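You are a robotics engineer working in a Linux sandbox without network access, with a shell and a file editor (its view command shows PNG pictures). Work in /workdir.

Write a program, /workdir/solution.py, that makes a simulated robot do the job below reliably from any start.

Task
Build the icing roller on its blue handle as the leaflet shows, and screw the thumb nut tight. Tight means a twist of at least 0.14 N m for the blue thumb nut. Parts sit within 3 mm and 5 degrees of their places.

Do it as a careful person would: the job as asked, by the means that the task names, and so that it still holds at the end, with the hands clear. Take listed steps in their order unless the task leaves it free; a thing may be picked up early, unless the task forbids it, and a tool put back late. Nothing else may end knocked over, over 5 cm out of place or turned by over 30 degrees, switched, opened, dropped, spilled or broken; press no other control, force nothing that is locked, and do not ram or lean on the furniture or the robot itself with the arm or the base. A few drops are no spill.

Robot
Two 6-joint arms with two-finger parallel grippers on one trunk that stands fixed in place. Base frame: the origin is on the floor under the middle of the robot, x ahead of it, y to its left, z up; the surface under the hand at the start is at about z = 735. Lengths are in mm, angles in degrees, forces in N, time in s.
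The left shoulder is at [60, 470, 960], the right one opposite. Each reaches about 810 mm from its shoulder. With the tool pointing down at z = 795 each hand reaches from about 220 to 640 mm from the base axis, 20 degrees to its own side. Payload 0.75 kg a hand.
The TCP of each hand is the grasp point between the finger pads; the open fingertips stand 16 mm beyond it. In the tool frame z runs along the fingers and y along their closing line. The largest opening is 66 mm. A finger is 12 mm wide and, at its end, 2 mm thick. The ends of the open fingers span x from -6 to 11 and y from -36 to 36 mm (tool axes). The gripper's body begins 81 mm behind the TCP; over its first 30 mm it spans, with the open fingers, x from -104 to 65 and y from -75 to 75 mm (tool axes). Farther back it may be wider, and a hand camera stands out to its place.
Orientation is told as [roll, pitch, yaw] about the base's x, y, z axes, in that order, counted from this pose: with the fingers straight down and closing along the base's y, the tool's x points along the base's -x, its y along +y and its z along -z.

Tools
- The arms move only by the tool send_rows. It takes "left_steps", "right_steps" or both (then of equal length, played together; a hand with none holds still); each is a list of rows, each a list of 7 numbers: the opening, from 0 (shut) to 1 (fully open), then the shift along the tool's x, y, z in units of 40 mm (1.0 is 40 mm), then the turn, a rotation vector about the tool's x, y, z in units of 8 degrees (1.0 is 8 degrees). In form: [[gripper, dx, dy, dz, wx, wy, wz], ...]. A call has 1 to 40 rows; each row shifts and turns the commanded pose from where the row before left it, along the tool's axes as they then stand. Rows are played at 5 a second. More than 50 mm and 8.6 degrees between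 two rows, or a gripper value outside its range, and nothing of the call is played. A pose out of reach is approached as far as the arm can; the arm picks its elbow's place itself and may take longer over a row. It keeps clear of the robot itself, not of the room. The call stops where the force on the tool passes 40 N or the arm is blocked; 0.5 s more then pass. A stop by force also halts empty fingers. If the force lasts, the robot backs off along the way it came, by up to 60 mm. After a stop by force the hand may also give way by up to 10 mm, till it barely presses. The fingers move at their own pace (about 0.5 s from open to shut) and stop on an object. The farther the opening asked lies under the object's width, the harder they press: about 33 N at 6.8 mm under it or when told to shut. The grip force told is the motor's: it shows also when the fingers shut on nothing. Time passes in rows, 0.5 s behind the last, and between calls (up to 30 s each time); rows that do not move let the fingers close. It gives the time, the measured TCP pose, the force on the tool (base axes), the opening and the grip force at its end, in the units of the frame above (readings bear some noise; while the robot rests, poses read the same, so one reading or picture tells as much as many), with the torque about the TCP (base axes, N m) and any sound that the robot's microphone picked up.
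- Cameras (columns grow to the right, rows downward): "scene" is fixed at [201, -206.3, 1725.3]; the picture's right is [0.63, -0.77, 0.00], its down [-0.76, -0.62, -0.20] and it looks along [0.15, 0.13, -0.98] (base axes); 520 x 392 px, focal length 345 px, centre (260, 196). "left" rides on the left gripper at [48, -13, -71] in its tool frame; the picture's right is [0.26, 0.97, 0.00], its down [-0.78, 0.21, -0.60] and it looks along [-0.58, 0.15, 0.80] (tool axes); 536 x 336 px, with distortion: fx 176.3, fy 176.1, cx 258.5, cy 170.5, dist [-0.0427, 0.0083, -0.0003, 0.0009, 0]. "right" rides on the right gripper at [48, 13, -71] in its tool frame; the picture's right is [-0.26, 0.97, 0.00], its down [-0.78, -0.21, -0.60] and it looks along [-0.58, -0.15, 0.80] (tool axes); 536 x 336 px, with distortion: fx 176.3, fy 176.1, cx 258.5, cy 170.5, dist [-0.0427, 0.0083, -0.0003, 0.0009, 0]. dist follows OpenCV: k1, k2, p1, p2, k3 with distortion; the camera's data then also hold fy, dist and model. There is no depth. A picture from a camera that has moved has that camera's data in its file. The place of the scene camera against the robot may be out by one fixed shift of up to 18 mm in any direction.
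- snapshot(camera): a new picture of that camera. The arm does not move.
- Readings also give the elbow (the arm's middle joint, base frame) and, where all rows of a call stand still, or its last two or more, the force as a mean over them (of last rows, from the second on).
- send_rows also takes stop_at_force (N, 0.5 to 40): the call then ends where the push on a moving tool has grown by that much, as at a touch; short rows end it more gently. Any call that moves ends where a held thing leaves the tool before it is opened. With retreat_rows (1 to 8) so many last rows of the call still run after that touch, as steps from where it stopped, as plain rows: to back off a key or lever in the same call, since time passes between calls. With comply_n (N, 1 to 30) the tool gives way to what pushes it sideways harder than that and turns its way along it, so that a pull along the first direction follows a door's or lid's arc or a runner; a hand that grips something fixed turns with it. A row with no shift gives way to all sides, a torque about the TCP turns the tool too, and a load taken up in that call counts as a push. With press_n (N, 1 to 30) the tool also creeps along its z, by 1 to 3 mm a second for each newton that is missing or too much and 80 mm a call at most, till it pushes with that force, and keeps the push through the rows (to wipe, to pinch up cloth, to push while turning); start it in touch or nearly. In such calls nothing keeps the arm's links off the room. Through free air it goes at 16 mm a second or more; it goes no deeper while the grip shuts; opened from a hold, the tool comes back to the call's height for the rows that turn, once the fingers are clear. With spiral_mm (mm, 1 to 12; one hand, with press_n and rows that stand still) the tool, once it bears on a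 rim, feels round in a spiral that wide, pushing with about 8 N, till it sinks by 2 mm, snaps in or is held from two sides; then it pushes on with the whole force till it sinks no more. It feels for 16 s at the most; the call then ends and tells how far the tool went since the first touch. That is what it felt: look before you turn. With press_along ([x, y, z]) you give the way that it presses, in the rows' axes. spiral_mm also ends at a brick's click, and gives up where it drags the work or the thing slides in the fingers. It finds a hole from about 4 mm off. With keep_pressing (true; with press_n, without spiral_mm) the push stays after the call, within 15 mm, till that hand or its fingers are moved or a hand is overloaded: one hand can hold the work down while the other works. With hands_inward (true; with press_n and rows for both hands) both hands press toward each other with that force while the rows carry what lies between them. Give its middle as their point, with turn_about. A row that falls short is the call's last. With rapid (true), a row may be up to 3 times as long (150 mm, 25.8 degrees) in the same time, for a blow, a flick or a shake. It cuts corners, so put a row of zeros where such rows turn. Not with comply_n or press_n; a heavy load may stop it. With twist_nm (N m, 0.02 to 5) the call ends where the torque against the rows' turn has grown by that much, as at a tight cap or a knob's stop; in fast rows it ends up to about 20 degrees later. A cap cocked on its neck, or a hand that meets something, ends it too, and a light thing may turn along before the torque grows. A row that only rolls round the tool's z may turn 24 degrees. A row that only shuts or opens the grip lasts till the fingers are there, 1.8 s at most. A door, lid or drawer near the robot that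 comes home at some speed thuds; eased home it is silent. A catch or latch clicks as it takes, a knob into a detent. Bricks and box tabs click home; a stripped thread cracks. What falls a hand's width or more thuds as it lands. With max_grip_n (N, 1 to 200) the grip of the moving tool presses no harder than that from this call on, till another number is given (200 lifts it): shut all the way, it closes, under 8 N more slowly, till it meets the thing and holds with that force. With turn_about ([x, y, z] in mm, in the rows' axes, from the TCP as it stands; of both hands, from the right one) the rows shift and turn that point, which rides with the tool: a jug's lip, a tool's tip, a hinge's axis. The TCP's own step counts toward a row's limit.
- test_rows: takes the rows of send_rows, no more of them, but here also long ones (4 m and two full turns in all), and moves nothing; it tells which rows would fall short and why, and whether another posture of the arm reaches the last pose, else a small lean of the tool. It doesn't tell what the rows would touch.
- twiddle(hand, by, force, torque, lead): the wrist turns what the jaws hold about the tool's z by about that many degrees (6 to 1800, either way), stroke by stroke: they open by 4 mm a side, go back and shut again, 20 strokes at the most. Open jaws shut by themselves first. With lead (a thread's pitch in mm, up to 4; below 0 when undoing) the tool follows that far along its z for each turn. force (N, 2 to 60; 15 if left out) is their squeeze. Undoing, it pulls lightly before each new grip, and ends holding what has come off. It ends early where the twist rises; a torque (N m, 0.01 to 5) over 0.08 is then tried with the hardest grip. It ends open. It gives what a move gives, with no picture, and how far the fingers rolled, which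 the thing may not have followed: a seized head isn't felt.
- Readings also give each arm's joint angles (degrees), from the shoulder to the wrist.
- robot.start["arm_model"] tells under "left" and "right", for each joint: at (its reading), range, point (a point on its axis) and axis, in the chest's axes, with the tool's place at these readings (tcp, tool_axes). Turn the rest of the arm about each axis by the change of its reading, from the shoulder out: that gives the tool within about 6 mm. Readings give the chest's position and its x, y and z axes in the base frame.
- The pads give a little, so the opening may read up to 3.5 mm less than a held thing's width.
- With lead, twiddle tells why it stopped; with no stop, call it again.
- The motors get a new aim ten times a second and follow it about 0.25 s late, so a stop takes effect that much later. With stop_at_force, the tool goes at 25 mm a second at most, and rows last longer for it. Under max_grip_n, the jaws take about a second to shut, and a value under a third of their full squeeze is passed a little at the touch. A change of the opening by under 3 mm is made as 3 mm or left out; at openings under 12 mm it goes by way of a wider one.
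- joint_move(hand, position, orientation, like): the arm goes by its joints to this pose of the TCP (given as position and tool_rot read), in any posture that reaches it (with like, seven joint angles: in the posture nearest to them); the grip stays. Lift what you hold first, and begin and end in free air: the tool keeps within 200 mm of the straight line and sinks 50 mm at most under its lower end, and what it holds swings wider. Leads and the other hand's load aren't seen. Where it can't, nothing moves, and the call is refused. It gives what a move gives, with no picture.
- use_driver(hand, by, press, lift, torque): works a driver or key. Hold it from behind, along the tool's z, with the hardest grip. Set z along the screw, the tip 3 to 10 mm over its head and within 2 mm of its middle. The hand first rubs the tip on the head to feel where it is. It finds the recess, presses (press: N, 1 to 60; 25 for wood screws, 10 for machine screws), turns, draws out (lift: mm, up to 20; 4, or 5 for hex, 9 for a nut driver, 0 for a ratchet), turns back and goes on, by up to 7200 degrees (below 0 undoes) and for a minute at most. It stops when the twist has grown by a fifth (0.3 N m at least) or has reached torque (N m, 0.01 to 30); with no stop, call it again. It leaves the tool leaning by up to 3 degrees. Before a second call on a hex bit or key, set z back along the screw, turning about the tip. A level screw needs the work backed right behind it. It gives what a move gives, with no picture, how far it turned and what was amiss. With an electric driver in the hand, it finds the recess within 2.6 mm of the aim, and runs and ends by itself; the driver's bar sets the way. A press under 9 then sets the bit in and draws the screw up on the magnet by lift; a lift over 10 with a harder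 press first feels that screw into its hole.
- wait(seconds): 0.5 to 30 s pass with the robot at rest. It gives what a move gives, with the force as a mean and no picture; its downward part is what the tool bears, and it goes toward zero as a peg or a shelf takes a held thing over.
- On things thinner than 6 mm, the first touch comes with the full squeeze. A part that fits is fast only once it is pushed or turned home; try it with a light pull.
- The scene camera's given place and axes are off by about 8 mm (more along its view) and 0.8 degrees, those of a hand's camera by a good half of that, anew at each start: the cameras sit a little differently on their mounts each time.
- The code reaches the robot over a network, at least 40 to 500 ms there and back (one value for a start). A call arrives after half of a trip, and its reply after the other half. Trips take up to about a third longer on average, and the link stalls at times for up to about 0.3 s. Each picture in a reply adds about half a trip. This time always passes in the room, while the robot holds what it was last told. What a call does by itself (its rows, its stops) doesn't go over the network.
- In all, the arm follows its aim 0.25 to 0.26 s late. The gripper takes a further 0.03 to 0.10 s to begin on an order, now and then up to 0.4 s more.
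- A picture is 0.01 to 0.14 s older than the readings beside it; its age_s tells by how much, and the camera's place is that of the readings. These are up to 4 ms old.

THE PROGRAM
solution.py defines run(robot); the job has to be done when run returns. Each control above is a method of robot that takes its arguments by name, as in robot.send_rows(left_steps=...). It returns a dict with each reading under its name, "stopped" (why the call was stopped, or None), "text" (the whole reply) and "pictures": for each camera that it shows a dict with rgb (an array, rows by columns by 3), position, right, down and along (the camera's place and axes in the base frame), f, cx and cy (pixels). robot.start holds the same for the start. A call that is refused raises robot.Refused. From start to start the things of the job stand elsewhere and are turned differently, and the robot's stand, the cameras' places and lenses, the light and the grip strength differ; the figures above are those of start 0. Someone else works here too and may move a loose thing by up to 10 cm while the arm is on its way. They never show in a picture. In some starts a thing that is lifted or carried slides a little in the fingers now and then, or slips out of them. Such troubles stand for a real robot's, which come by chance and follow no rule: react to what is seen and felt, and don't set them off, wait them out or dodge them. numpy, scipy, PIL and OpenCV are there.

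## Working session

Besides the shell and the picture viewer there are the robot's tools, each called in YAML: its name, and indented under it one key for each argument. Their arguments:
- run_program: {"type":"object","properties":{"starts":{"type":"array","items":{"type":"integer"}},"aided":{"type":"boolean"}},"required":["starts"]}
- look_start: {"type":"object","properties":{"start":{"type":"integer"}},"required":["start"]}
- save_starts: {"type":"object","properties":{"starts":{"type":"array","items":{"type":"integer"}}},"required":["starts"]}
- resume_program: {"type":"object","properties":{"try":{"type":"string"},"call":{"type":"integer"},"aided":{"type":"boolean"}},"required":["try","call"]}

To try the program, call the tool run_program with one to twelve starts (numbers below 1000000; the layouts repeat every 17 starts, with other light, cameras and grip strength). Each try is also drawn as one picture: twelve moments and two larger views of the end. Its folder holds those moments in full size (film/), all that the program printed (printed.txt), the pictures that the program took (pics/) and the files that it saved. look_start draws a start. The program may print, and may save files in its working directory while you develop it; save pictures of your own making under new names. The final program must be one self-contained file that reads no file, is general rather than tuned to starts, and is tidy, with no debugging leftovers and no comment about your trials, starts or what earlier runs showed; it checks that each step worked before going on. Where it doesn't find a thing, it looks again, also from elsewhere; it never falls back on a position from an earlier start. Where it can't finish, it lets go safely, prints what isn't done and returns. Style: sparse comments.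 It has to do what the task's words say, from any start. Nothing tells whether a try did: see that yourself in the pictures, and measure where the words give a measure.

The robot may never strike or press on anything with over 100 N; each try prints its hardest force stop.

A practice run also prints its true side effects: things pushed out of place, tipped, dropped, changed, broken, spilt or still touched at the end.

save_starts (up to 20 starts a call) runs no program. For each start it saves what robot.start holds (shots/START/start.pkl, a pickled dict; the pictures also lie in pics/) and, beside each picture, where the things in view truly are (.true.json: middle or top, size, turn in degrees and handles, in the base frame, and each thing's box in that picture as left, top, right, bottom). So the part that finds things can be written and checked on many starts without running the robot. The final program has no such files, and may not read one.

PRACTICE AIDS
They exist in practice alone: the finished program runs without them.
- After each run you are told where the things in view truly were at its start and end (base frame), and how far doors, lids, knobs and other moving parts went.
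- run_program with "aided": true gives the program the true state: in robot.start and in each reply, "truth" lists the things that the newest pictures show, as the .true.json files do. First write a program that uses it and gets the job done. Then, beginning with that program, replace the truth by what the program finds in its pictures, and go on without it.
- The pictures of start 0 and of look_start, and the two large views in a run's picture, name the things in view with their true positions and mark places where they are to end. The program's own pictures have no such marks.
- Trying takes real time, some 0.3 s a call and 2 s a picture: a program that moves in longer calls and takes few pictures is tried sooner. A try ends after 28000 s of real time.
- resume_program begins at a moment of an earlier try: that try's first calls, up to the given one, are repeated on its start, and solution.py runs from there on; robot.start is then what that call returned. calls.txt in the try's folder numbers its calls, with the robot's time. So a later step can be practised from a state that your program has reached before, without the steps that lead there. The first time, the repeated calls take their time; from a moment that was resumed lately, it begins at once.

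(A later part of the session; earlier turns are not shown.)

View /workdir/view/a.png

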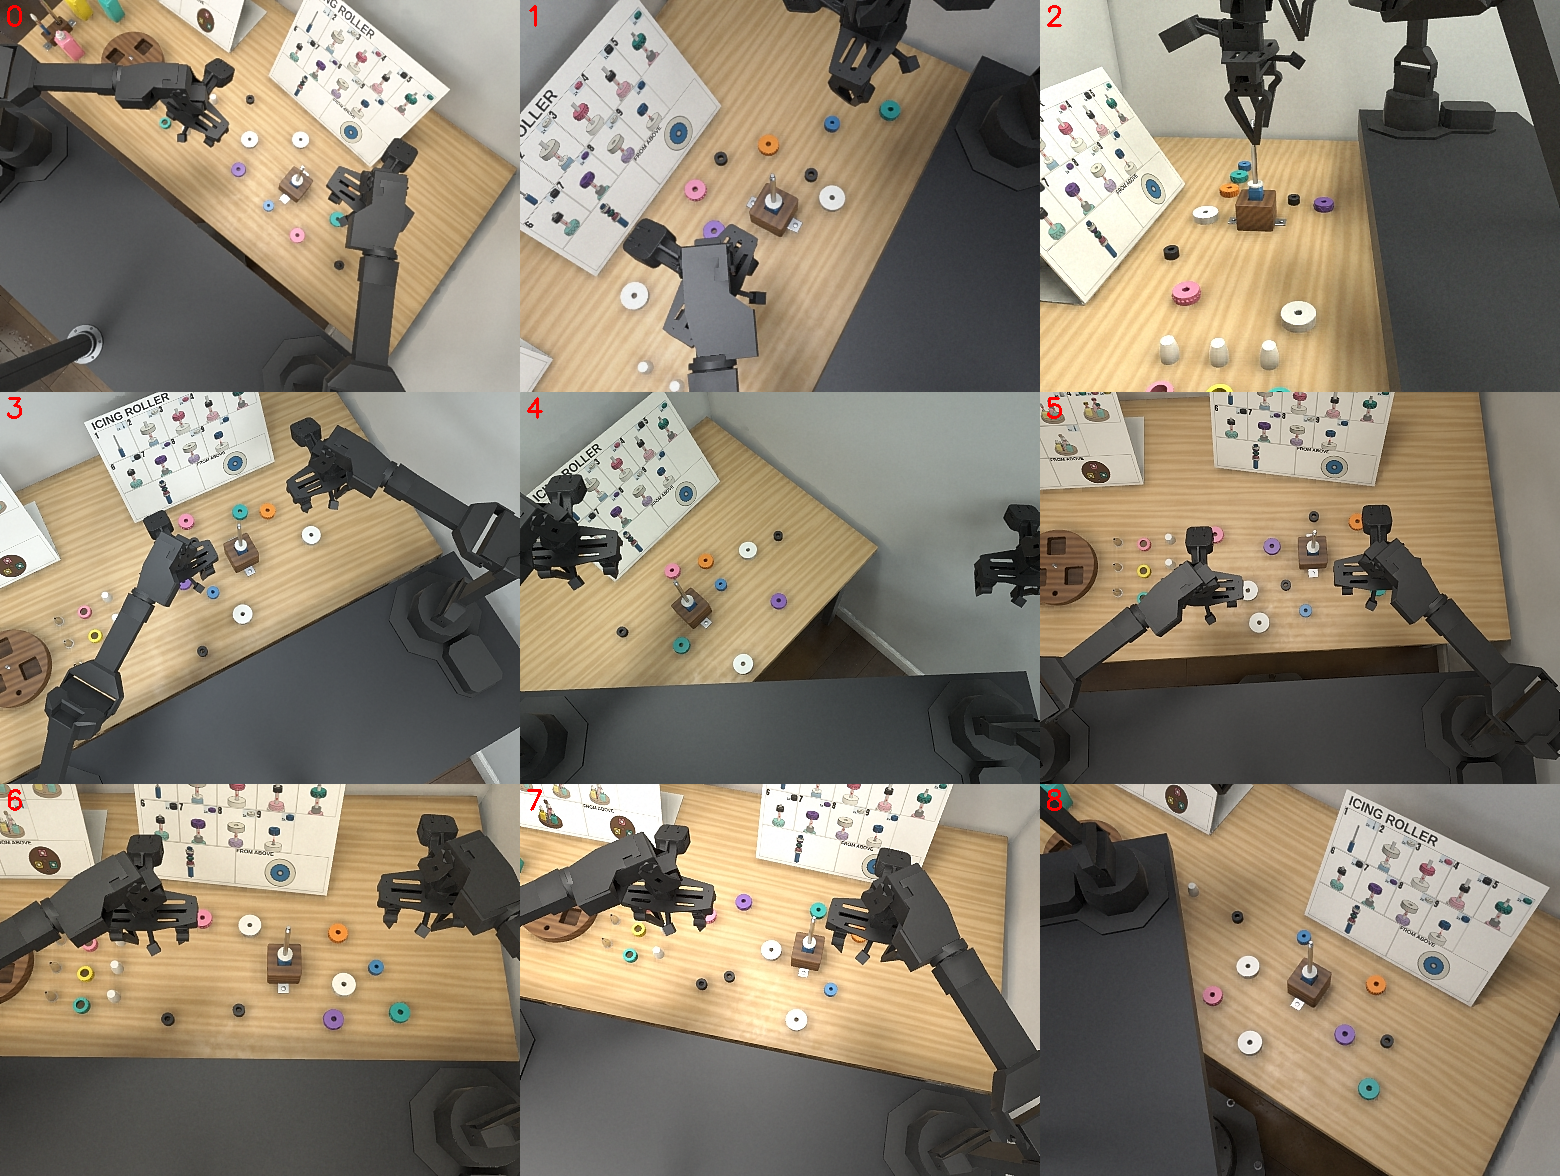

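View /workdir/view/b.png

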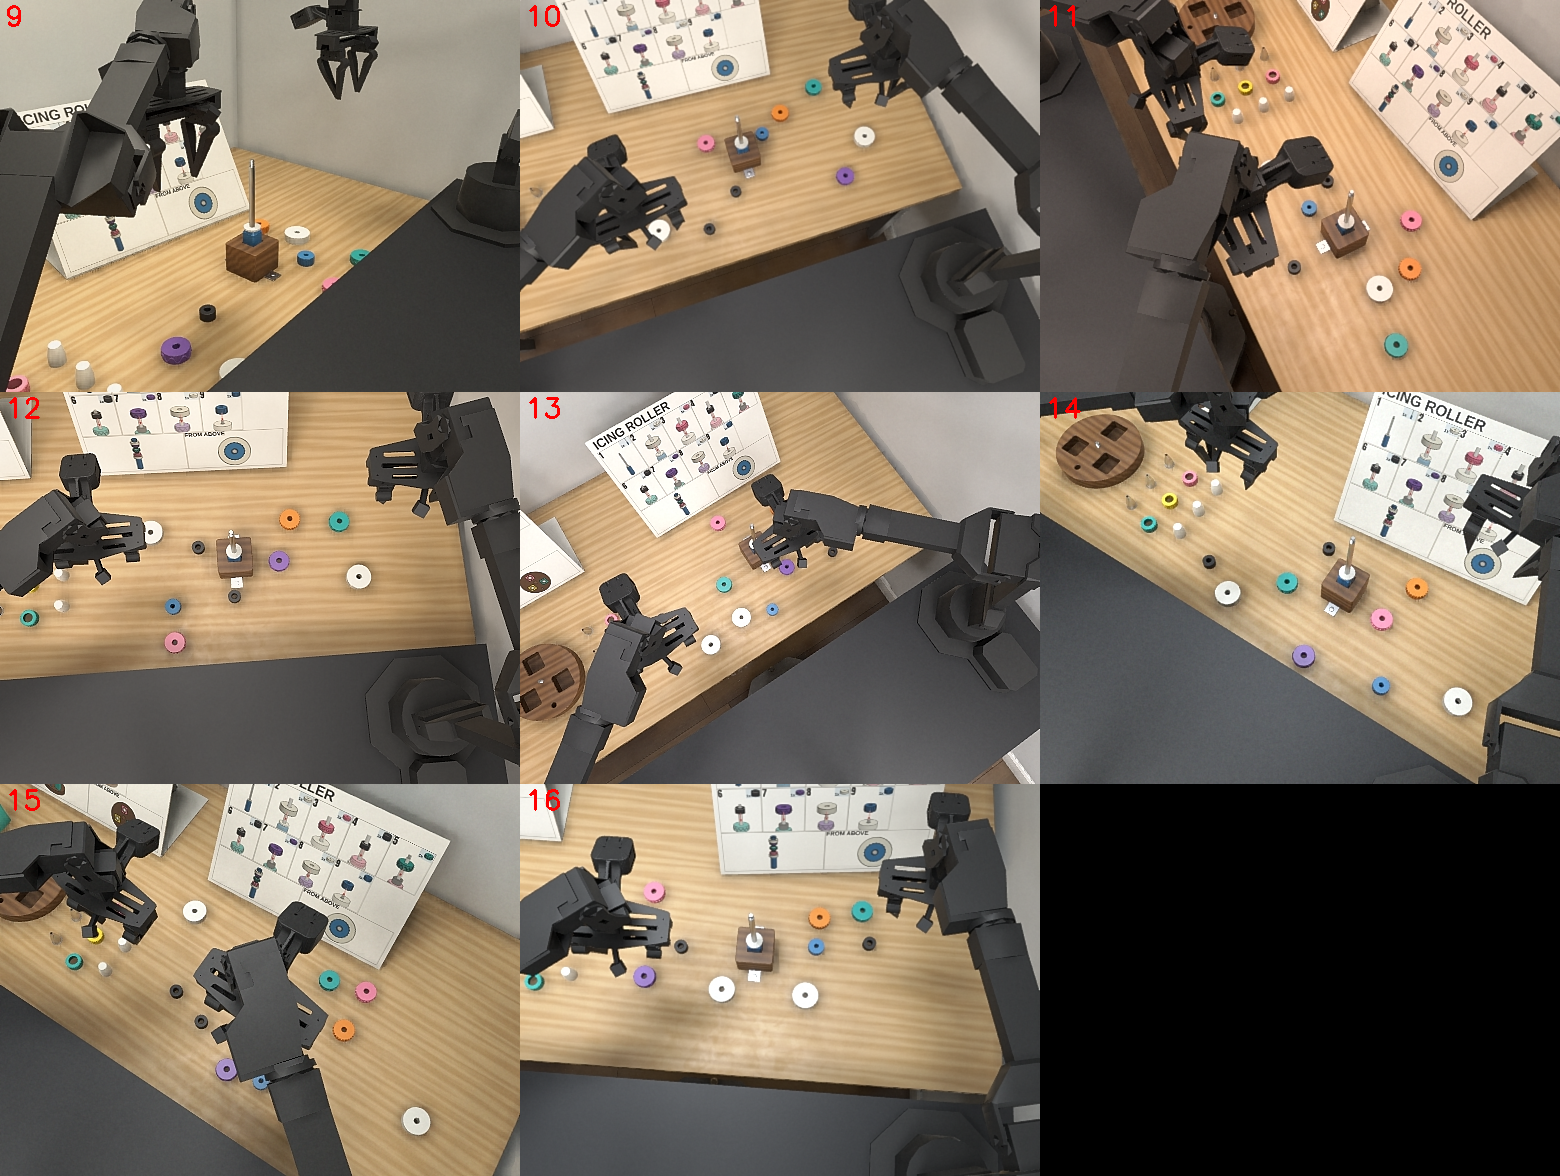

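View /workdir/view/c.png

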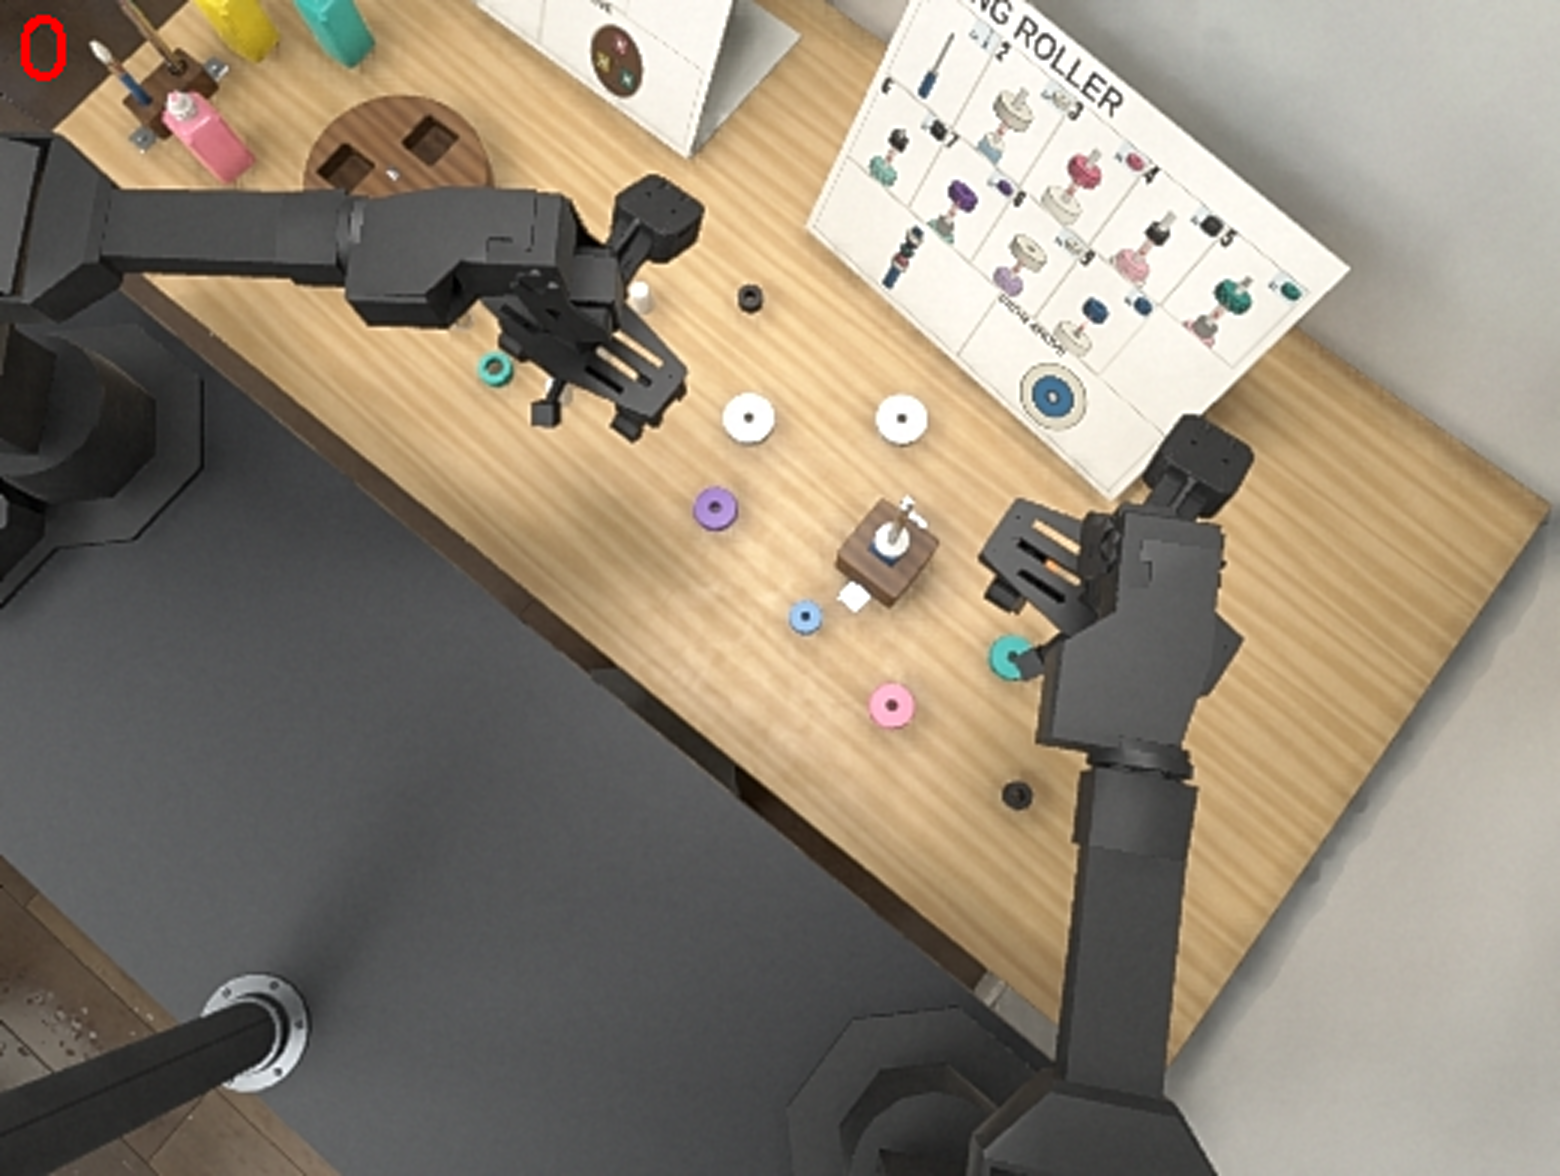

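```bash
cd /workdir; cat > solution.py <<'EOF'
import numpy as np, pickle
from scipy.spatial.transform import Rotation as Rot
R0=np.diag([-1.,1,-1])
def rot(rpy): return Rot.from_euler('xyz',rpy,degrees=True).as_matrix()@R0
LOG=[]
def run(robot):
    print([a for a in dir(robot) if not a.startswith('_')])
    last=robot.start
    cmd={h:(np.array(last[h+'_position']),rot(last[h+'_tool_rot'])) for h in('left','right')}
    def rows(h,p,R,g,step=35,ang=7):
        p0,Ra=cmd[h]
        rv=Rot.from_matrix(Ra.T@R).as_rotvec(degrees=True)
        n=int(max(1,np.ceil(np.linalg.norm(p-p0)/step),np.ceil(np.linalg.norm(rv)/ang)))
        out=[]
        for i in range(n):
            Ri=Ra@Rot.from_rotvec(rv*i/n,degrees=True).as_matrix()
            out.append([g,*(Ri.T@(p-p0)/n/40),*(rv/n/8)])
        return [[float(x) for x in r] for r in out]
    def go(h,p,rpy,g=1,**k):
        p=np.array(p,float);R=rot(rpy)
        rr=rows(h,p,R,g)
        t=robot.test_rows(**{h+'_steps':rr}); print('TEST',{a:b for a,b in t.items()})
        r=robot.send_rows(**{h+'_steps':rr},**k)
        cmd[h]=(p,R)
        print('GO',h,p,rpy,list(r.keys()),list(r.get('pictures',{}).keys()));print(r['text'])
        LOG.append(('go',h,p,rpy,r))
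        return r
    def snap(c):
        r=robot.snapshot(camera=c); print('SNAP',list(r.keys()),r['text']); LOG.append(('snap',c,r)); return r
    go('right',[440,-150,1040],[0,0,0]); snap('right')
    go('right',[440,-150,1000],[0,0,0]); snap('right')
    go('right',[440,-150,980],[0,0,0]); snap('right')
    go('right',[440,-150,980],[0,0,0],g=0.45); snap('right')
    go('right',[440,-150,980],[0,0,0],g=0.); snap('right'); snap('left'); snap('scene')
    go('right',[440,-230,1020],[0,-30,0],g=1); snap('right')
    go('right',[520,-230,960],[0,-35,0],g=1); snap('right')
    go('right',[440,-230,1020],[0,0,0],g=1)
    go('right',[332,-242,900],[0,0,0],g=1); snap('right')
    go('right',[332,-242,820],[0,0,0],g=1); snap('right')
    go('right',[332,-242,780],[0,0,0],g=1); snap('right')
    r=robot.wait(seconds=1);print(r['text'])
    go('right',[332,-242,1000],[0,0,0],g=1); snap('right')
    pickle.dump(LOG,open('log.pkl','wb'))
EOF
```

```text
(no output)
```

run_program:
  starts: [0]
  aided: true

```text
start 0: the program ran to its end; ended at 31 s after 38 calls; force stops 0; side effects: none; picture: runs/002_start0/film.png
truly, at the start (base frame, mm): white guide ring middle [562.0, -77.0, 743.0], turned -29.0 degrees; pink pearl ring middle [332.0, -242.0, 743.0], turned -49.0 degrees; black spacer middle [340.0, -383.0, 743.0], turned 58.0 degrees; teal zigzag ring middle [439.0, -303.0, 743.0], turned 49.0 degrees; black spacer middle [570.0, 122.0, 743.0], turned -139.0 degrees; purple wave ring middle [376.0, 8.0, 743.0], turned -108.0 degrees; white guide ring middle [468.0, 41.0, 743.0], turned 110.0 degrees; blue thumb nut middle [347.0, -127.0, 743.0], turned -16.0 degrees; nozzle cover middle [370.0, 207.0, 751.0], turned -90.0 degrees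; roller handle middle [440.0, -150.0, 842.0], turned -90.0 degrees; nozzle cover middle [435.0, 207.0, 751.0], turned -90.0 degrees; orange ribbed ring middle [520.0, -270.0, 743.0], turned -90.0 degrees; nozzle cover middle [500.0, 207.0, 751.0], turned -90.0 degrees; teal screw ring middle [350.0, 273.0, 743.0], turned -90.0 degrees; yellow screw ring middle [420.0, 273.0, 743.0], turned -90.0 degrees; piping nozzle middle [370.0, 340.0, 752.0], turned -90.0 degrees
truly, at the end (base frame, mm): white guide ring middle [562.0, -77.0, 743.0], turned -29.0 degrees; pink pearl ring middle [332.0, -242.0, 743.0], turned -49.0 degrees; black spacer middle [340.0, -383.0, 743.0], turned 58.0 degrees; teal zigzag ring middle [439.0, -303.0, 743.0], turned 49.0 degrees; black spacer middle [570.0, 122.0, 743.0], turned -139.0 degrees; purple wave ring middle [376.0, 8.0, 743.0], turned -108.0 degrees; white guide ring middle [468.0, 41.0, 743.0], turned 110.0 degrees; blue thumb nut middle [347.0, -127.0, 743.0], turned -16.0 degrees; roller handle middle [440.0, -150.0, 842.0], turned -90.0 degrees; nozzle cover middle [370.0, 207.0, 751.0], turned -90.0 degrees; nozzle cover middle [435.0, 207.0, 751.0], turned -90.0 degrees; orange ribbed ring middle [520.0, -270.0, 743.0], turned -90.0 degrees; nozzle cover middle [500.0, 207.0, 751.0], turned -90.0 degrees; teal screw ring middle [350.0, 273.0, 743.0], turned -90.0 degrees; yellow screw ring middle [420.0, 273.0, 743.0], turned -90.0 degrees; piping nozzle middle [370.0, 340.0, 752.0], turned -90.0 degrees
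 17.0], 'yaw': -16.0, 'tilt': 0, 'foot_top_z': [735.0, 752.0]}, {'name': 'roller handle', 'centre': [440.0, -150.0, 842.0], 'size': [30.0, 30.0, 204.0], 'yaw': -90.0, 'tilt': 0, 'foot_top_z': [740.0, 944.0]}, {'name': 'orange ribbed ring', 'centre': [520.0, -270.0, 743.0], 'size': [44.0, 42.0, 16.0], 'yaw': -90.0, 'tilt': 0, 'foot_top_z': [735.0, 751.0]}, {'name': 'nozzle cover', 'centre': [370.0, 207.0, 751.0], 'size': [25.0, 24.0, 31.0], 'yaw': -90.0, 'tilt': 0, 'foot_top_z': [735.0, 766.0]}, {'name': 'nozzle cover', 'centre': [435.0, 207.0, 751.0], 'size': [25.0, 24.0, 31.0], 'yaw': -90.0, 'tilt': 0, 'foot_top_z': [735.0, 766.0]}, {'name': 'nozzle cover', 'centre': [500.0, 207.0, 751.0], 'size': [25.0, 24.0, 31.0], 'yaw': -90.0, 'tilt': 0, 'foot_top_z': [735.0, 766.0]}, {'name': 'teal screw ring', 'centre': [350.0, 273.0, 743.0], 'size': [33.0, 33.0, 16.0], 'yaw': -90.0, 'tilt': 0, 'foot_top_z': [735.0, 751.0]}, {'name': 'yellow screw ring', 'centre': [420.0, 273.0, 743.0], 'size': [33.0, 33.0, 16.0], 'yaw': -90.0, 'tilt': 0, 'foot_top_z': [735.0, 751.0]}, {'name': 'piping nozzle', 'centre': [370.0, 340.0, 752.0], 'size': [22.0, 21.0, 34.0], 'yaw': -90.0, 'tilt': 0, 'foot_top_z': [735.0, 769.0]}], 'pictures': {}}
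GO right [ 332. -242. 1000.] [0, 0, 0] ['stopped', 'text', 't', 'left_position', 'left_tool_rot', 'left_ft_force', 'left_wrist_torque', 'left_opening', 'left_grasp_force', 'left_joint angles', 'left_elbow', 'right_position', 'right_tool_rot', 'right_ft_force', 'right_wrist_torque', 'right_opening', 'right_grasp_force', 'right_joint angles', 'right_elbow', "right joints allow a turn about the tool's z of", 'chest position', 'chest axes', 'truth', 'pictures'] []
t: 30.7
left_position: [347.4, 71.2, 998.3]
left_tool_rot: [0.7, 0.3, -0.1]
left_ft_force: [0.2, -0.2, -0.2]
left_wrist_torque: [0.02, 0.05, -0.02]
left_opening: 66.0
left_grasp_force: 0.0
left_joint angles: [54.3, 28.2, 0.0, 61.4, -0.1, 91.1, 54.2]
left_elbow: [172.8, 312.0, 1196.1]
right_position: [332.2, -244.6, 987.3]
right_tool_rot: [-1.1, 1.1, 0.1]
right_ft_force: [-1.1, -0.8, -10.1]
right_wrist_torque: [0.18, -0.25, 0.07]
right_opening: 66.0
right_grasp_force: 0.1
right_joint angles: [39.7, 1.5, 0.0, 102.3, -0.1, 77.8, 39.6]
right_elbow: [112.0, -426.8, 1258.0]
right joints allow a turn about the tool's z of: [130.0, -210.0]
chest position: [0.1, 0.1, 959.9]
chest axes: [[1.0, 0.0, 0.0], [0.0, 1.0, 0.0], [0.0, 0.0, 1.0]]
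SNAP ['stopped', 'text', 'taken', 'truth', 'pictures'] taken
```

```bash
cd /workdir; ls -R runs/002_start0 | head -80; cat runs/002_start0/calls.txt | cut -c1-200; grep -v '^left\|^chest' runs/002_start0/printed.txt | cut -c1-420 | head -150
```

```text
runs/002_start0:
calls.txt
film
film.png
log.pkl
pics
printed.txt
solution.py

runs/002_start0/film:
00_0s.png
01_5s.png
02_5s.png
03_10s.png
04_12s.png
05_12s.png
06_17s.png
07_17s.png
08_24s.png
09_31s.png
10_31s.png
11_31s.png

runs/002_start0/pics:
000_left.json
000_left.png
000_right.json
000_right.png
000_scene.json
000_scene.png
003_right.json
003_right.png
006_right.json
006_right.png
010_right.json
010_right.png
013_right.json
013_right.png
017_right.json
017_right.png
018_left.json
018_left.png
019_scene.json
019_scene.png
022_right.json
022_right.png
025_right.json
025_right.png
031_right.json
031_right.png
035_right.json
035_right.png
038_right.json
038_right.png
043_right.json
043_right.png
1 0.2 s test_rows
2 2.0 s send_rows
3 2.4 s snapshot
4 3.0 s test_rows
5 4.2 s send_rows
6 4.5 s snapshot
7 5.0 s test_rows
8 6.1 s send_rows
9 6.4 s snapshot
10 7.0 s test_rows
11 8.2 s send_rows
12 8.6 s snapshot
13 9.1 s test_rows
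14 10.3 s send_rows
15 10.7 s snapshot
16 11.2 s snapshot
17 11.7 s snapshot
18 12.2 s test_rows
19 14.0 s send_rows
20 14.4 s snapshot
21 14.9 s test_rows
22 16.3 s send_rows
23 16.7 s snapshot
24 17.2 s test_rows
25 19.1 s send_rows
26 19.4 s test_rows
27 21.2 s send_rows
28 21.6 s snapshot
29 22.1 s test_rows
30 23.6 s send_rows
31 23.9 s snapshot
32 24.4 s test_rows
33 25.7 s send_rows
34 26.0 s snapshot
35 28.1 s wait
36 28.4 s test_rows
37 30.7 s send_rows
38 31.0 s snapshot
['Refused', 'start']
TEST {'stopped': None, 'text': 'every row is in reach', 'every row is in reach': '', 'truth': [{'name': 'white guide ring', 'centre': [562.0, -77.0, 743.0], 'size': [50.0, 50.0, 16.0], 'yaw': -29.0, 'tilt': 0, 'foot_top_z': [735.0, 751.0]}, {'name': 'pink pearl ring', 'centre': [332.0, -242.0, 743.0], 'size': [44.0, 42.0, 16.0], 'yaw': -49.0, 'tilt': 0, 'foot_top_z': [735.0, 751.0]}, {'name': 'black spacer', 'centre'
GO right [ 440. -150. 1040.] [0, 0, 0] ['stopped', 'text', 't', 'left_position', 'left_tool_rot', 'left_ft_force', 'left_wrist_torque', 'left_opening', 'left_grasp_force', 'left_joint angles', 'left_elbow', 'right_position', 'right_tool_rot', 'right_ft_force', 'right_wrist_torque', 'right_opening', 'right_grasp_force', 'right_joint angles', 'right_elbow', "right joints allow a turn about the tool's z of", 'chest posi
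t: 2.0
right_position: [440.5, -154.9, 1041.0]
right_tool_rot: [0.0, -0.1, 0.0]
right_ft_force: [-19.7, -16.9, -10.9]
right_wrist_torque: [0.19, -0.27, 0.05]
right_opening: 66.0
right_grasp_force: 0.1
right_joint angles: [39.7, 29.0, 0.0, 52.0, -0.1, 99.0, 39.6]
right_elbow: [212.0, -343.9, 1194.1]
right joints allow a turn about the tool's z of: [130.0, -210.0]
SNAP ['stopped', 'text', 'taken', 'truth', 'pictures'] taken
TEST {'stopped': None, 'text': 'every row is in reach', 'every row is in reach': '', 'truth': [{'name': 'white guide ring', 'centre': [562.0, -77.0, 743.0], 'size': [50.0, 50.0, 16.0], 'yaw': -29.0, 'tilt': 0, 'foot_top_z': [735.0, 751.0]}, {'name': 'pink pearl ring', 'centre': [332.0, -242.0, 743.0], 'size': [44.0, 42.0, 16.0], 'yaw': -49.0, 'tilt': 0, 'foot_top_z': [735.0, 751.0]}, {'name': 'black spacer', 'centre'
GO right [ 440. -150. 1000.] [0, 0, 0] ['stopped', 'text', 't', 'left_position', 'left_tool_rot', 'left_ft_force', 'left_wrist_torque', 'left_opening', 'left_grasp_force', 'left_joint angles', 'left_elbow', 'right_position', 'right_tool_rot', 'right_ft_force', 'right_wrist_torque', 'right_opening', 'right_grasp_force', 'right_joint angles', 'right_elbow', "right joints allow a turn about the tool's z of", 'chest posi
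t: 4.2
right_position: [442.9, -150.9, 999.8]
right_tool_rot: [-0.2, 0.1, 0.0]
right_ft_force: [11.3, 8.1, 7.1]
right_wrist_torque: [-0.23, 0.26, 0.08]
right_opening: 66.0
right_grasp_force: 0.0
right_joint angles: [39.8, 29.5, 0.0, 59.1, -0.1, 91.8, 39.8]
right_elbow: [212.9, -342.0, 1192.0]
right joints allow a turn about the tool's z of: [130.0, -210.0]
SNAP ['stopped', 'text', 'taken', 'truth', 'pictures'] taken
TEST {'stopped': None, 'text': 'every row is in reach', 'every row is in reach': '', 'truth': [{'name': 'white guide ring', 'centre': [562.0, -77.0, 743.0], 'size': [50.0, 50.0, 16.0], 'yaw': -29.0, 'tilt': 0, 'foot_top_z': [735.0, 751.0]}, {'name': 'pink pearl ring', 'centre': [332.0, -242.0, 743.0], 'size': [44.0, 42.0, 16.0], 'yaw': -49.0, 'tilt': 0, 'foot_top_z': [735.0, 751.0]}, {'name': 'black spacer', 'centre'
GO right [ 440. -150.  980.] [0, 0, 0] ['stopped', 'text', 't', 'left_position', 'left_tool_rot', 'left_ft_force', 'left_wrist_torque', 'left_opening', 'left_grasp_force', 'left_joint angles', 'left_elbow', 'right_position', 'right_tool_rot', 'right_ft_force', 'right_wrist_torque', 'right_opening', 'right_grasp_force', 'right_joint angles', 'right_elbow', "right joints allow a turn about the tool's z of", 'chest posi
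t: 6.1
right_position: [442.3, -150.3, 979.2]
right_tool_rot: [-0.3, 0.2, 0.0]
right_ft_force: [10.5, 6.8, 5.8]
right_wrist_torque: [-0.22, 0.25, 0.01]
right_opening: 66.0
right_grasp_force: 0.1
right_joint angles: [39.9, 29.5, 0.0, 63.0, -0.1, 87.8, 39.9]
right_elbow: [212.9, -342.0, 1192.0]
right joints allow a turn about the tool's z of: [130.0, -210.0]
SNAP ['stopped', 'text', 'taken', 'truth', 'pictures'] taken
TEST {'stopped': None, 'text': 'every row is in reach', 'every row is in reach': '', 'truth': [{'name': 'white guide ring', 'centre': [562.0, -77.0, 743.0], 'size': [50.0, 50.0, 16.0], 'yaw': -29.0, 'tilt': 0, 'foot_top_z': [735.0, 751.0]}, {'name': 'pink pearl ring', 'centre': [332.0, -242.0, 743.0], 'size': [44.0, 42.0, 16.0], 'yaw': -49.0, 'tilt': 0, 'foot_top_z': [735.0, 751.0]}, {'name': 'black spacer', 'centre'
GO right [ 440. -150.  980.] [0, 0, 0] ['stopped', 'text', 't', 'left_position', 'left_tool_rot', 'left_ft_force', 'left_mean force', 'left_wrist_torque', 'left_opening', 'left_grasp_force', 'left_joint angles', 'left_elbow', 'right_position', 'right_tool_rot', 'right_ft_force', 'right_mean force', 'right_wrist_torque', 'right_opening', 'right_grasp_force', 'right_joint angles', 'right_elbow', "right joints allow a t
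t: 8.2
right_position: [441.6, -150.1, 976.2]
right_tool_rot: [-0.3, 0.2, 0.0]
right_ft_force: [11.8, 9.2, 5.7]
right_mean force: [11.4, 8.64, 5.71]
right_wrist_torque: [-0.28, 0.33, 0.03]
right_opening: 29.9
right_grasp_force: 0.0
right_joint angles: [40.0, 29.5, 0.0, 63.5, -0.1, 87.4, 40.0]
right_elbow: [212.9, -342.0, 1192.0]
right joints allow a turn about the tool's z of: [130.0, -210.0]
SNAP ['stopped', 'text', 'taken', 'truth', 'pictures'] taken
TEST {'stopped': None, 'text': 'every row is in reach', 'every row is in reach': '', 'truth': [{'name': 'white guide ring', 'centre': [562.0, -77.0, 743.0], 'size': [50.0, 50.0, 16.0], 'yaw': -29.0, 'tilt': 0, 'foot_top_z': [735.0, 751.0]}, {'name': 'pink pearl ring', 'centre': [332.0, -242.0, 743.0], 'size': [44.0, 42.0, 16.0], 'yaw': -49.0, 'tilt': 0, 'foot_top_z': [735.0, 751.0]}, {'name': 'black spacer', 'centre'
GO right [ 440. -150.  980.] [0, 0, 0] ['stopped', 'text', 't', 'left_position', 'left_tool_rot', 'left_ft_force', 'left_mean force', 'left_wrist_torque', 'left_opening', 'left_grasp_force', 'left_joint angles', 'left_elbow', 'right_position', 'right_tool_rot', 'right_ft_force', 'right_mean force', 'right_wrist_torque', 'right_opening', 'right_grasp_force', 'right_joint angles', 'right_elbow', "right joints allow a t
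t: 10.3
right_position: [441.2, -150.2, 975.8]
right_tool_rot: [-0.3, 0.3, 0.0]
right_ft_force: [10.1, 7.9, 4.9]
right_mean force: [10.62, 8.44, 4.8]
right_wrist_torque: [-0.13, 0.19, 0.04]
right_opening: 0.0
right_grasp_force: 25.5
right_joint angles: [40.0, 29.5, 0.0, 63.6, -0.1, 87.3, 40.0]
right_elbow: [212.9, -342.0, 1192.0]
right joints allow a turn about the tool's z of: [130.0, -210.0]
SNAP ['stopped', 'text', 'taken', 'truth', 'pictures'] taken
SNAP ['stopped', 'text', 'taken', 'truth', 'pictures'] taken
SNAP ['stopped', 'text', 'taken', 'truth', 'pictures'] taken
TEST {'stopped': None, 'text': 'every row is in reach', 'every row is in reach': '', 'truth': [{'name': 'white guide ring', 'centre': [562.0, -77.0, 743.0], 'size': [50.0, 50.0, 16.0], 'yaw': -29.0, 'tilt': 0, 'foot_top_z': [735.0, 751.0]}, {'name': 'pink pearl ring', 'centre': [332.0, -242.0, 743.0], 'size': [44.0, 42.0, 16.0], 'yaw': -49.0, 'tilt': 0, 'foot_top_z': [735.0, 751.0]}, {'name': 'black spacer', 'centre'
GO right [ 440. -230. 1020.] [0, -30, 0] ['stopped', 'text', 't', 'left_position', 'left_tool_rot', 'left_ft_force', 'left_wrist_torque', 'left_opening', 'left_grasp_force', 'left_joint angles', 'left_elbow', 'right_position', 'right_tool_rot', 'right_ft_force', 'right_wrist_torque', 'right_opening', 'right_grasp_force', 'right_joint angles', 'right_elbow', "right joints allow a turn about the tool's z of", 'chest po
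t: 14.0
right_position: [441.4, -228.4, 1011.7]
right_tool_rot: [-0.9, -28.8, 0.3]
right_ft_force: [12.7, 10.9, 3.7]
right_wrist_torque: [-0.13, 0.31, -0.1]
right_opening: 66.0
right_grasp_force: 0.1
right_joint angles: [40.6, 4.6, 0.0, 98.4, -22.7, 57.0, 49.6]
right_elbow: [122.9, -416.0, 1254.1]
right joints allow a turn about the tool's z of: [120.0, -220.0]
SNAP ['stopped', 'text', 'taken', 'truth', 'pictures'] taken
TEST {'stopped': None, 'text': 'every row is in reach', 'every row is in reach': '', 'truth': [{'name': 'white guide ring', 'centre': [562.0, -77.0, 743.0], 'size': [50.0, 50.0, 16.0], 'yaw': -29.0, 'tilt': 0, 'foot_top_z': [735.0, 751.0]}, {'name': 'pink pearl ring', 'centre': [332.0, -242.0, 743.0], 'size': [44.0, 42.0, 16.0], 'yaw': -49.0, 'tilt': 0, 'foot_top_z': [735.0, 751.0]}, {'name': 'black spacer', 'centre'
GO right [ 520. -230.  960.] [0, -35, 0] ['stopped', 'text', 't', 'left_position', 'left_tool_rot', 'left_ft_force', 'left_wrist_torque', 'left_opening', 'left_grasp_force', 'left_joint angles', 'left_elbow', 'right_position', 'right_tool_rot', 'right_ft_force', 'right_wrist_torque', 'right_opening', 'right_grasp_force', 'right_joint angles', 'right_elbow', "right joints allow a turn about the tool's z of", 'chest po
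t: 16.3
right_position: [515.6, -229.8, 962.1]
right_tool_rot: [-0.4, -34.6, 0.5]
right_ft_force: [-13.1, -8.9, -0.8]
right_wrist_torque: [-0.13, 0.3, -0.18]
right_opening: 66.0
right_grasp_force: 0.1
right_joint angles: [35.1, 15.5, 0.0, 95.2, -28.4, 43.6, 51.0]
right_elbow: [173.1, -391.0, 1233.0]
right joints allow a turn about the tool's z of: [120.0, -220.0]
SNAP ['stopped', 'text', 'taken', 'truth', 'pictures'] taken
TEST {'stopped': None, 'text': 'every row is in reach', 'every row is in reach': '', 'truth': [{'name': 'white guide ring', 'centre': [562.0, -77.0, 743.0], 'size': [50.0, 50.0, 16.0], 'yaw': -29.0, 'tilt': 0, 'foot_top_z': [735.0, 751.0]}, {'name': 'pink pearl ring', 'centre': [332.0, -242.0, 743.0], 'size': [44.0, 42.0, 16.0], 'yaw': -49.0, 'tilt': 0, 'foot_top_z': [735.0, 751.0]}, {'name': 'black spacer', 'centre'
GO right [ 440. -230. 1020.] [0, 0, 0] ['stopped', 'text', 't', 'left_position', 'left_tool_rot', 'left_ft_force', 'left_wrist_torque', 'left_opening', 'left_grasp_force', 'left_joint angles', 'left_elbow', 'right_position', 'right_tool_rot', 'right_ft_force', 'right_wrist_torque', 'right_opening', 'right_grasp_force', 'right_joint angles', 'right_elbow', "right joints allow a turn about the tool's z of", 'chest posi
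t: 19.1
right_position: [438.2, -229.9, 1021.6]
right_tool_rot: [0.0, -0.5, 0.1]
right_ft_force: [-16.8, -9.2, -7.9]
right_wrist_torque: [0.05, -0.29, -0.03]
right_opening: 66.0
right_grasp_force: 0.1
right_joint angles: [32.5, 17.5, 0.0, 73.9, -0.2, 88.3, 32.4]
right_elbow: [184.1, -390.9, 1227.9]
right joints allow a turn about the tool's z of: [140.0, -200.0]
TEST {'stopped': None, 'text': 'every row is in reach', 'every row is in reach': '', 'truth': [{'name': 'white guide ring', 'centre': [562.0, -77.0, 743.0], 'size': [50.0, 50.0, 16.0], 'yaw': -29.0, 'tilt': 0, 'foot_top_z': [735.0, 751.0]}, {'name': 'pink pearl ring', 'centre': [332.0, -242.0, 743.0], 'size': [44.0, 42.0, 16.0], 'yaw': -49.0, 'tilt': 0, 'foot_top_z': [735.0, 751.0]}, {'name': 'black spacer', 'centre'
GO right [ 332. -242.  900.] [0, 0, 0] ['stopped', 'text', 't', 'left_position', 'left_tool_rot', 'left_ft_force', 'left_wrist_torque', 'left_opening', 'left_grasp_force', 'left_joint angles', 'left_elbow', 'right_position', 'right_tool_rot', 'right_ft_force', 'right_wrist_torque', 'right_opening', 'right_grasp_force', 'right_joint angles', 'right_elbow', "right joints allow a turn about the tool's z of", 'chest posi
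t: 21.2
right_position: [335.1, -244.1, 895.7]
right_tool_rot: [-0.8, 0.8, 0.1]
right_ft_force: [13.2, 9.1, -1.6]
right_wrist_torque: [-0.17, 0.19, 0.03]
right_opening: 66.0
right_grasp_force: 0.1
right_joint angles: [39.4, 8.3, 0.0, 112.4, 0.0, 60.5, 39.3]
right_elbow: [139.0, -405.2, 1248.1]
right joints allow a turn about the tool's z of: [130.0, -210.0]
SNAP ['stopped', 'text', 'taken', 'truth', 'pictures'] taken
TEST {'stopped': None, 'text': 'every row is in reach', 'every row is in reach': '', 'truth': [{'name': 'white guide ring', 'centre': [562.0, -77.0, 743.0], 'size': [50.0, 50.0, 16.0], 'yaw': -29.0, 'tilt': 0, 'foot_top_z': [735.0, 751.0]}, {'name': 'pink pearl ring', 'centre': [332.0, -242.0, 743.0], 'size': [44.0, 42.0, 16.0], 'yaw': -49.0, 'tilt': 0, 'foot_top_z': [735.0, 751.0]}, {'name': 'black spacer', 'centre'
GO right [ 332. -242.  820.] [0, 0, 0] ['stopped', 'text', 't', 'left_position', 'left_tool_rot', 'left_ft_force', 'left_wrist_torque', 'left_opening', 'left_grasp_force', 'left_joint angles', 'left_elbow', 'right_position', 'right_tool_rot', 'right_ft_force', 'right_wrist_torque', 'right_opening', 'right_grasp_force', 'right_joint angles', 'right_elbow', "right joints allow a turn about the tool's z of", 'chest posi
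t: 23.6
right_position: [337.0, -241.1, 828.8]
right_tool_rot: [0.5, -0.7, 0.1]
right_ft_force: [3.5, 3.5, 5.2]
right_wrist_torque: [-0.16, 0.28, -0.03]
right_opening: 66.0
right_grasp_force: 0.1
right_joint angles: [39.6, 15.4, 0.0, 117.6, 0.0, 46.1, 39.4]
right_elbow: [165.9, -383.1, 1232.9]
right joints allow a turn about the tool's z of: [130.0, -210.0]
SNAP ['stopped', 'text', 'taken', 'truth', 'pictures'] taken
TEST {'stopped': None, 'text': 'every row is in reach', 'every row is in reach': '', 'truth': [{'name': 'white guide ring', 'centre': [562.0, -77.0, 743.0], 'size': [50.0, 50.0, 16.0], 'yaw': -29.0, 'tilt': 0, 'foot_top_z': [735.0, 751.0]}, {'name': 'pink pearl ring', 'centre': [332.0, -242.0, 743.0], 'size': [44.0, 42.0, 16.0], 'yaw': -49.0, 'tilt': 0, 'foot_top_z': [735.0, 751.0]}, {'name': 'black spacer', 'centre'
GO right [ 332. -242.  780.] [0, 0, 0] ['stopped', 'text', 't', 'left_position', 'left_tool_rot', 'left_ft_force', 'left_wrist_torque', 'left_opening', 'left_grasp_force', 'left_joint angles', 'left_elbow', 'right_position', 'right_tool_rot', 'right_ft_force', 'right_wrist_torque', 'right_opening', 'right_grasp_force', 'right_joint angles', 'right_elbow', "right joints allow a turn about the tool's z of", 'chest posi
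t: 25.7
right_position: [338.0, -240.1, 788.0]
right_tool_rot: [0.5, -0.7, 0.2]
right_ft_force: [3.4, 2.7, 6.2]
right_wrist_torque: [-0.17, 0.3, -0.09]
right_opening: 66.0
right_grasp_force: 0.1
right_joint angles: [39.6, 21.4, 0.0, 118.6, 0.0, 39.2, 39.4]
right_elbow: [186.9, -365.1, 1218.0]
right joints allow a turn about the tool's z of: [130.0, -210.0]
SNAP ['stopped', 'text', 'taken', 'truth', 'pictures'] taken
t: 28.1
right_position: [337.3, -240.5, 786.6]
right_tool_rot: [0.5, -0.6, 0.2]
```

View /workdir/runs/002_start0/film.png

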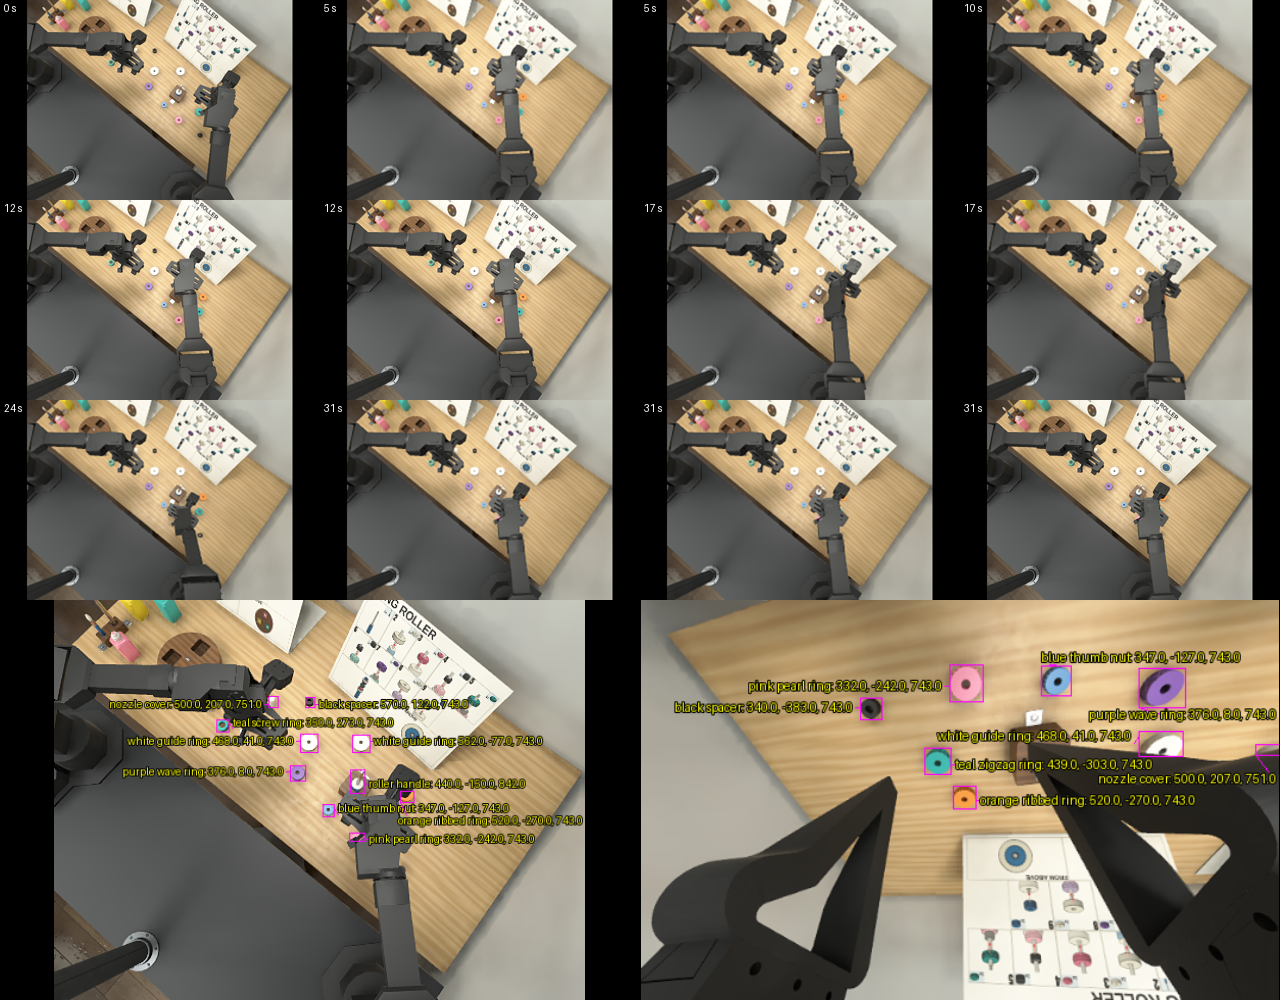

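```bash
cd /workdir; mkdir -p dev; cat > dev/mont.py <<'EOF'
import sys,cv2,numpy as np,os
def mont(files,out,cols=3,scale=1):
    ims=[]
    for f in files:
        im=cv2.imread(f) if isinstance(f,str) else f
        if scale!=1: im=cv2.resize(im,None,fx=scale,fy=scale,interpolation=cv2.INTER_CUBIC)
        if isinstance(f,str): cv2.putText(im,os.path.basename(f)[:-4],(3,15),0,0.5,(0,0,255),1)
        ims.append(im)
    H=max(i.shape[0] for i in ims);W=max(i.shape[1] for i in ims)
    rows=(len(ims)+cols-1)//cols
    o=np.zeros((rows*H,cols*W,3),np.uint8)
    for k,i in enumerate(ims): o[k//cols*H:k//cols*H+i.shape[0],k%cols*W:k%cols*W+i.shape[1]]=i
    cv2.imwrite(out,o)
if __name__=='__main__':
    mont(sys.argv[3:],'/workdir/view/m.png',int(sys.argv[1]),float(sys.argv[2]))
EOF
cd runs/002_start0/pics; python3 /workdir/dev/mont.py 3 1 003_right.png 006_right.png 010_right.png 013_right.png 017_right.png 018_left.png 022_right.png 025_right.png 031_right.png 035_right.png 038_right.png 043_right.png
python3 -c "
import cv2
im=cv2.imread('025_right.png'); cv2.imwrite('/workdir/view/a.png',cv2.resize(im[::-1,::-1],None,fx=2.5,fy=2.5,interpolation=cv2.INTER_CUBIC))"
```

```text
(no output)
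```

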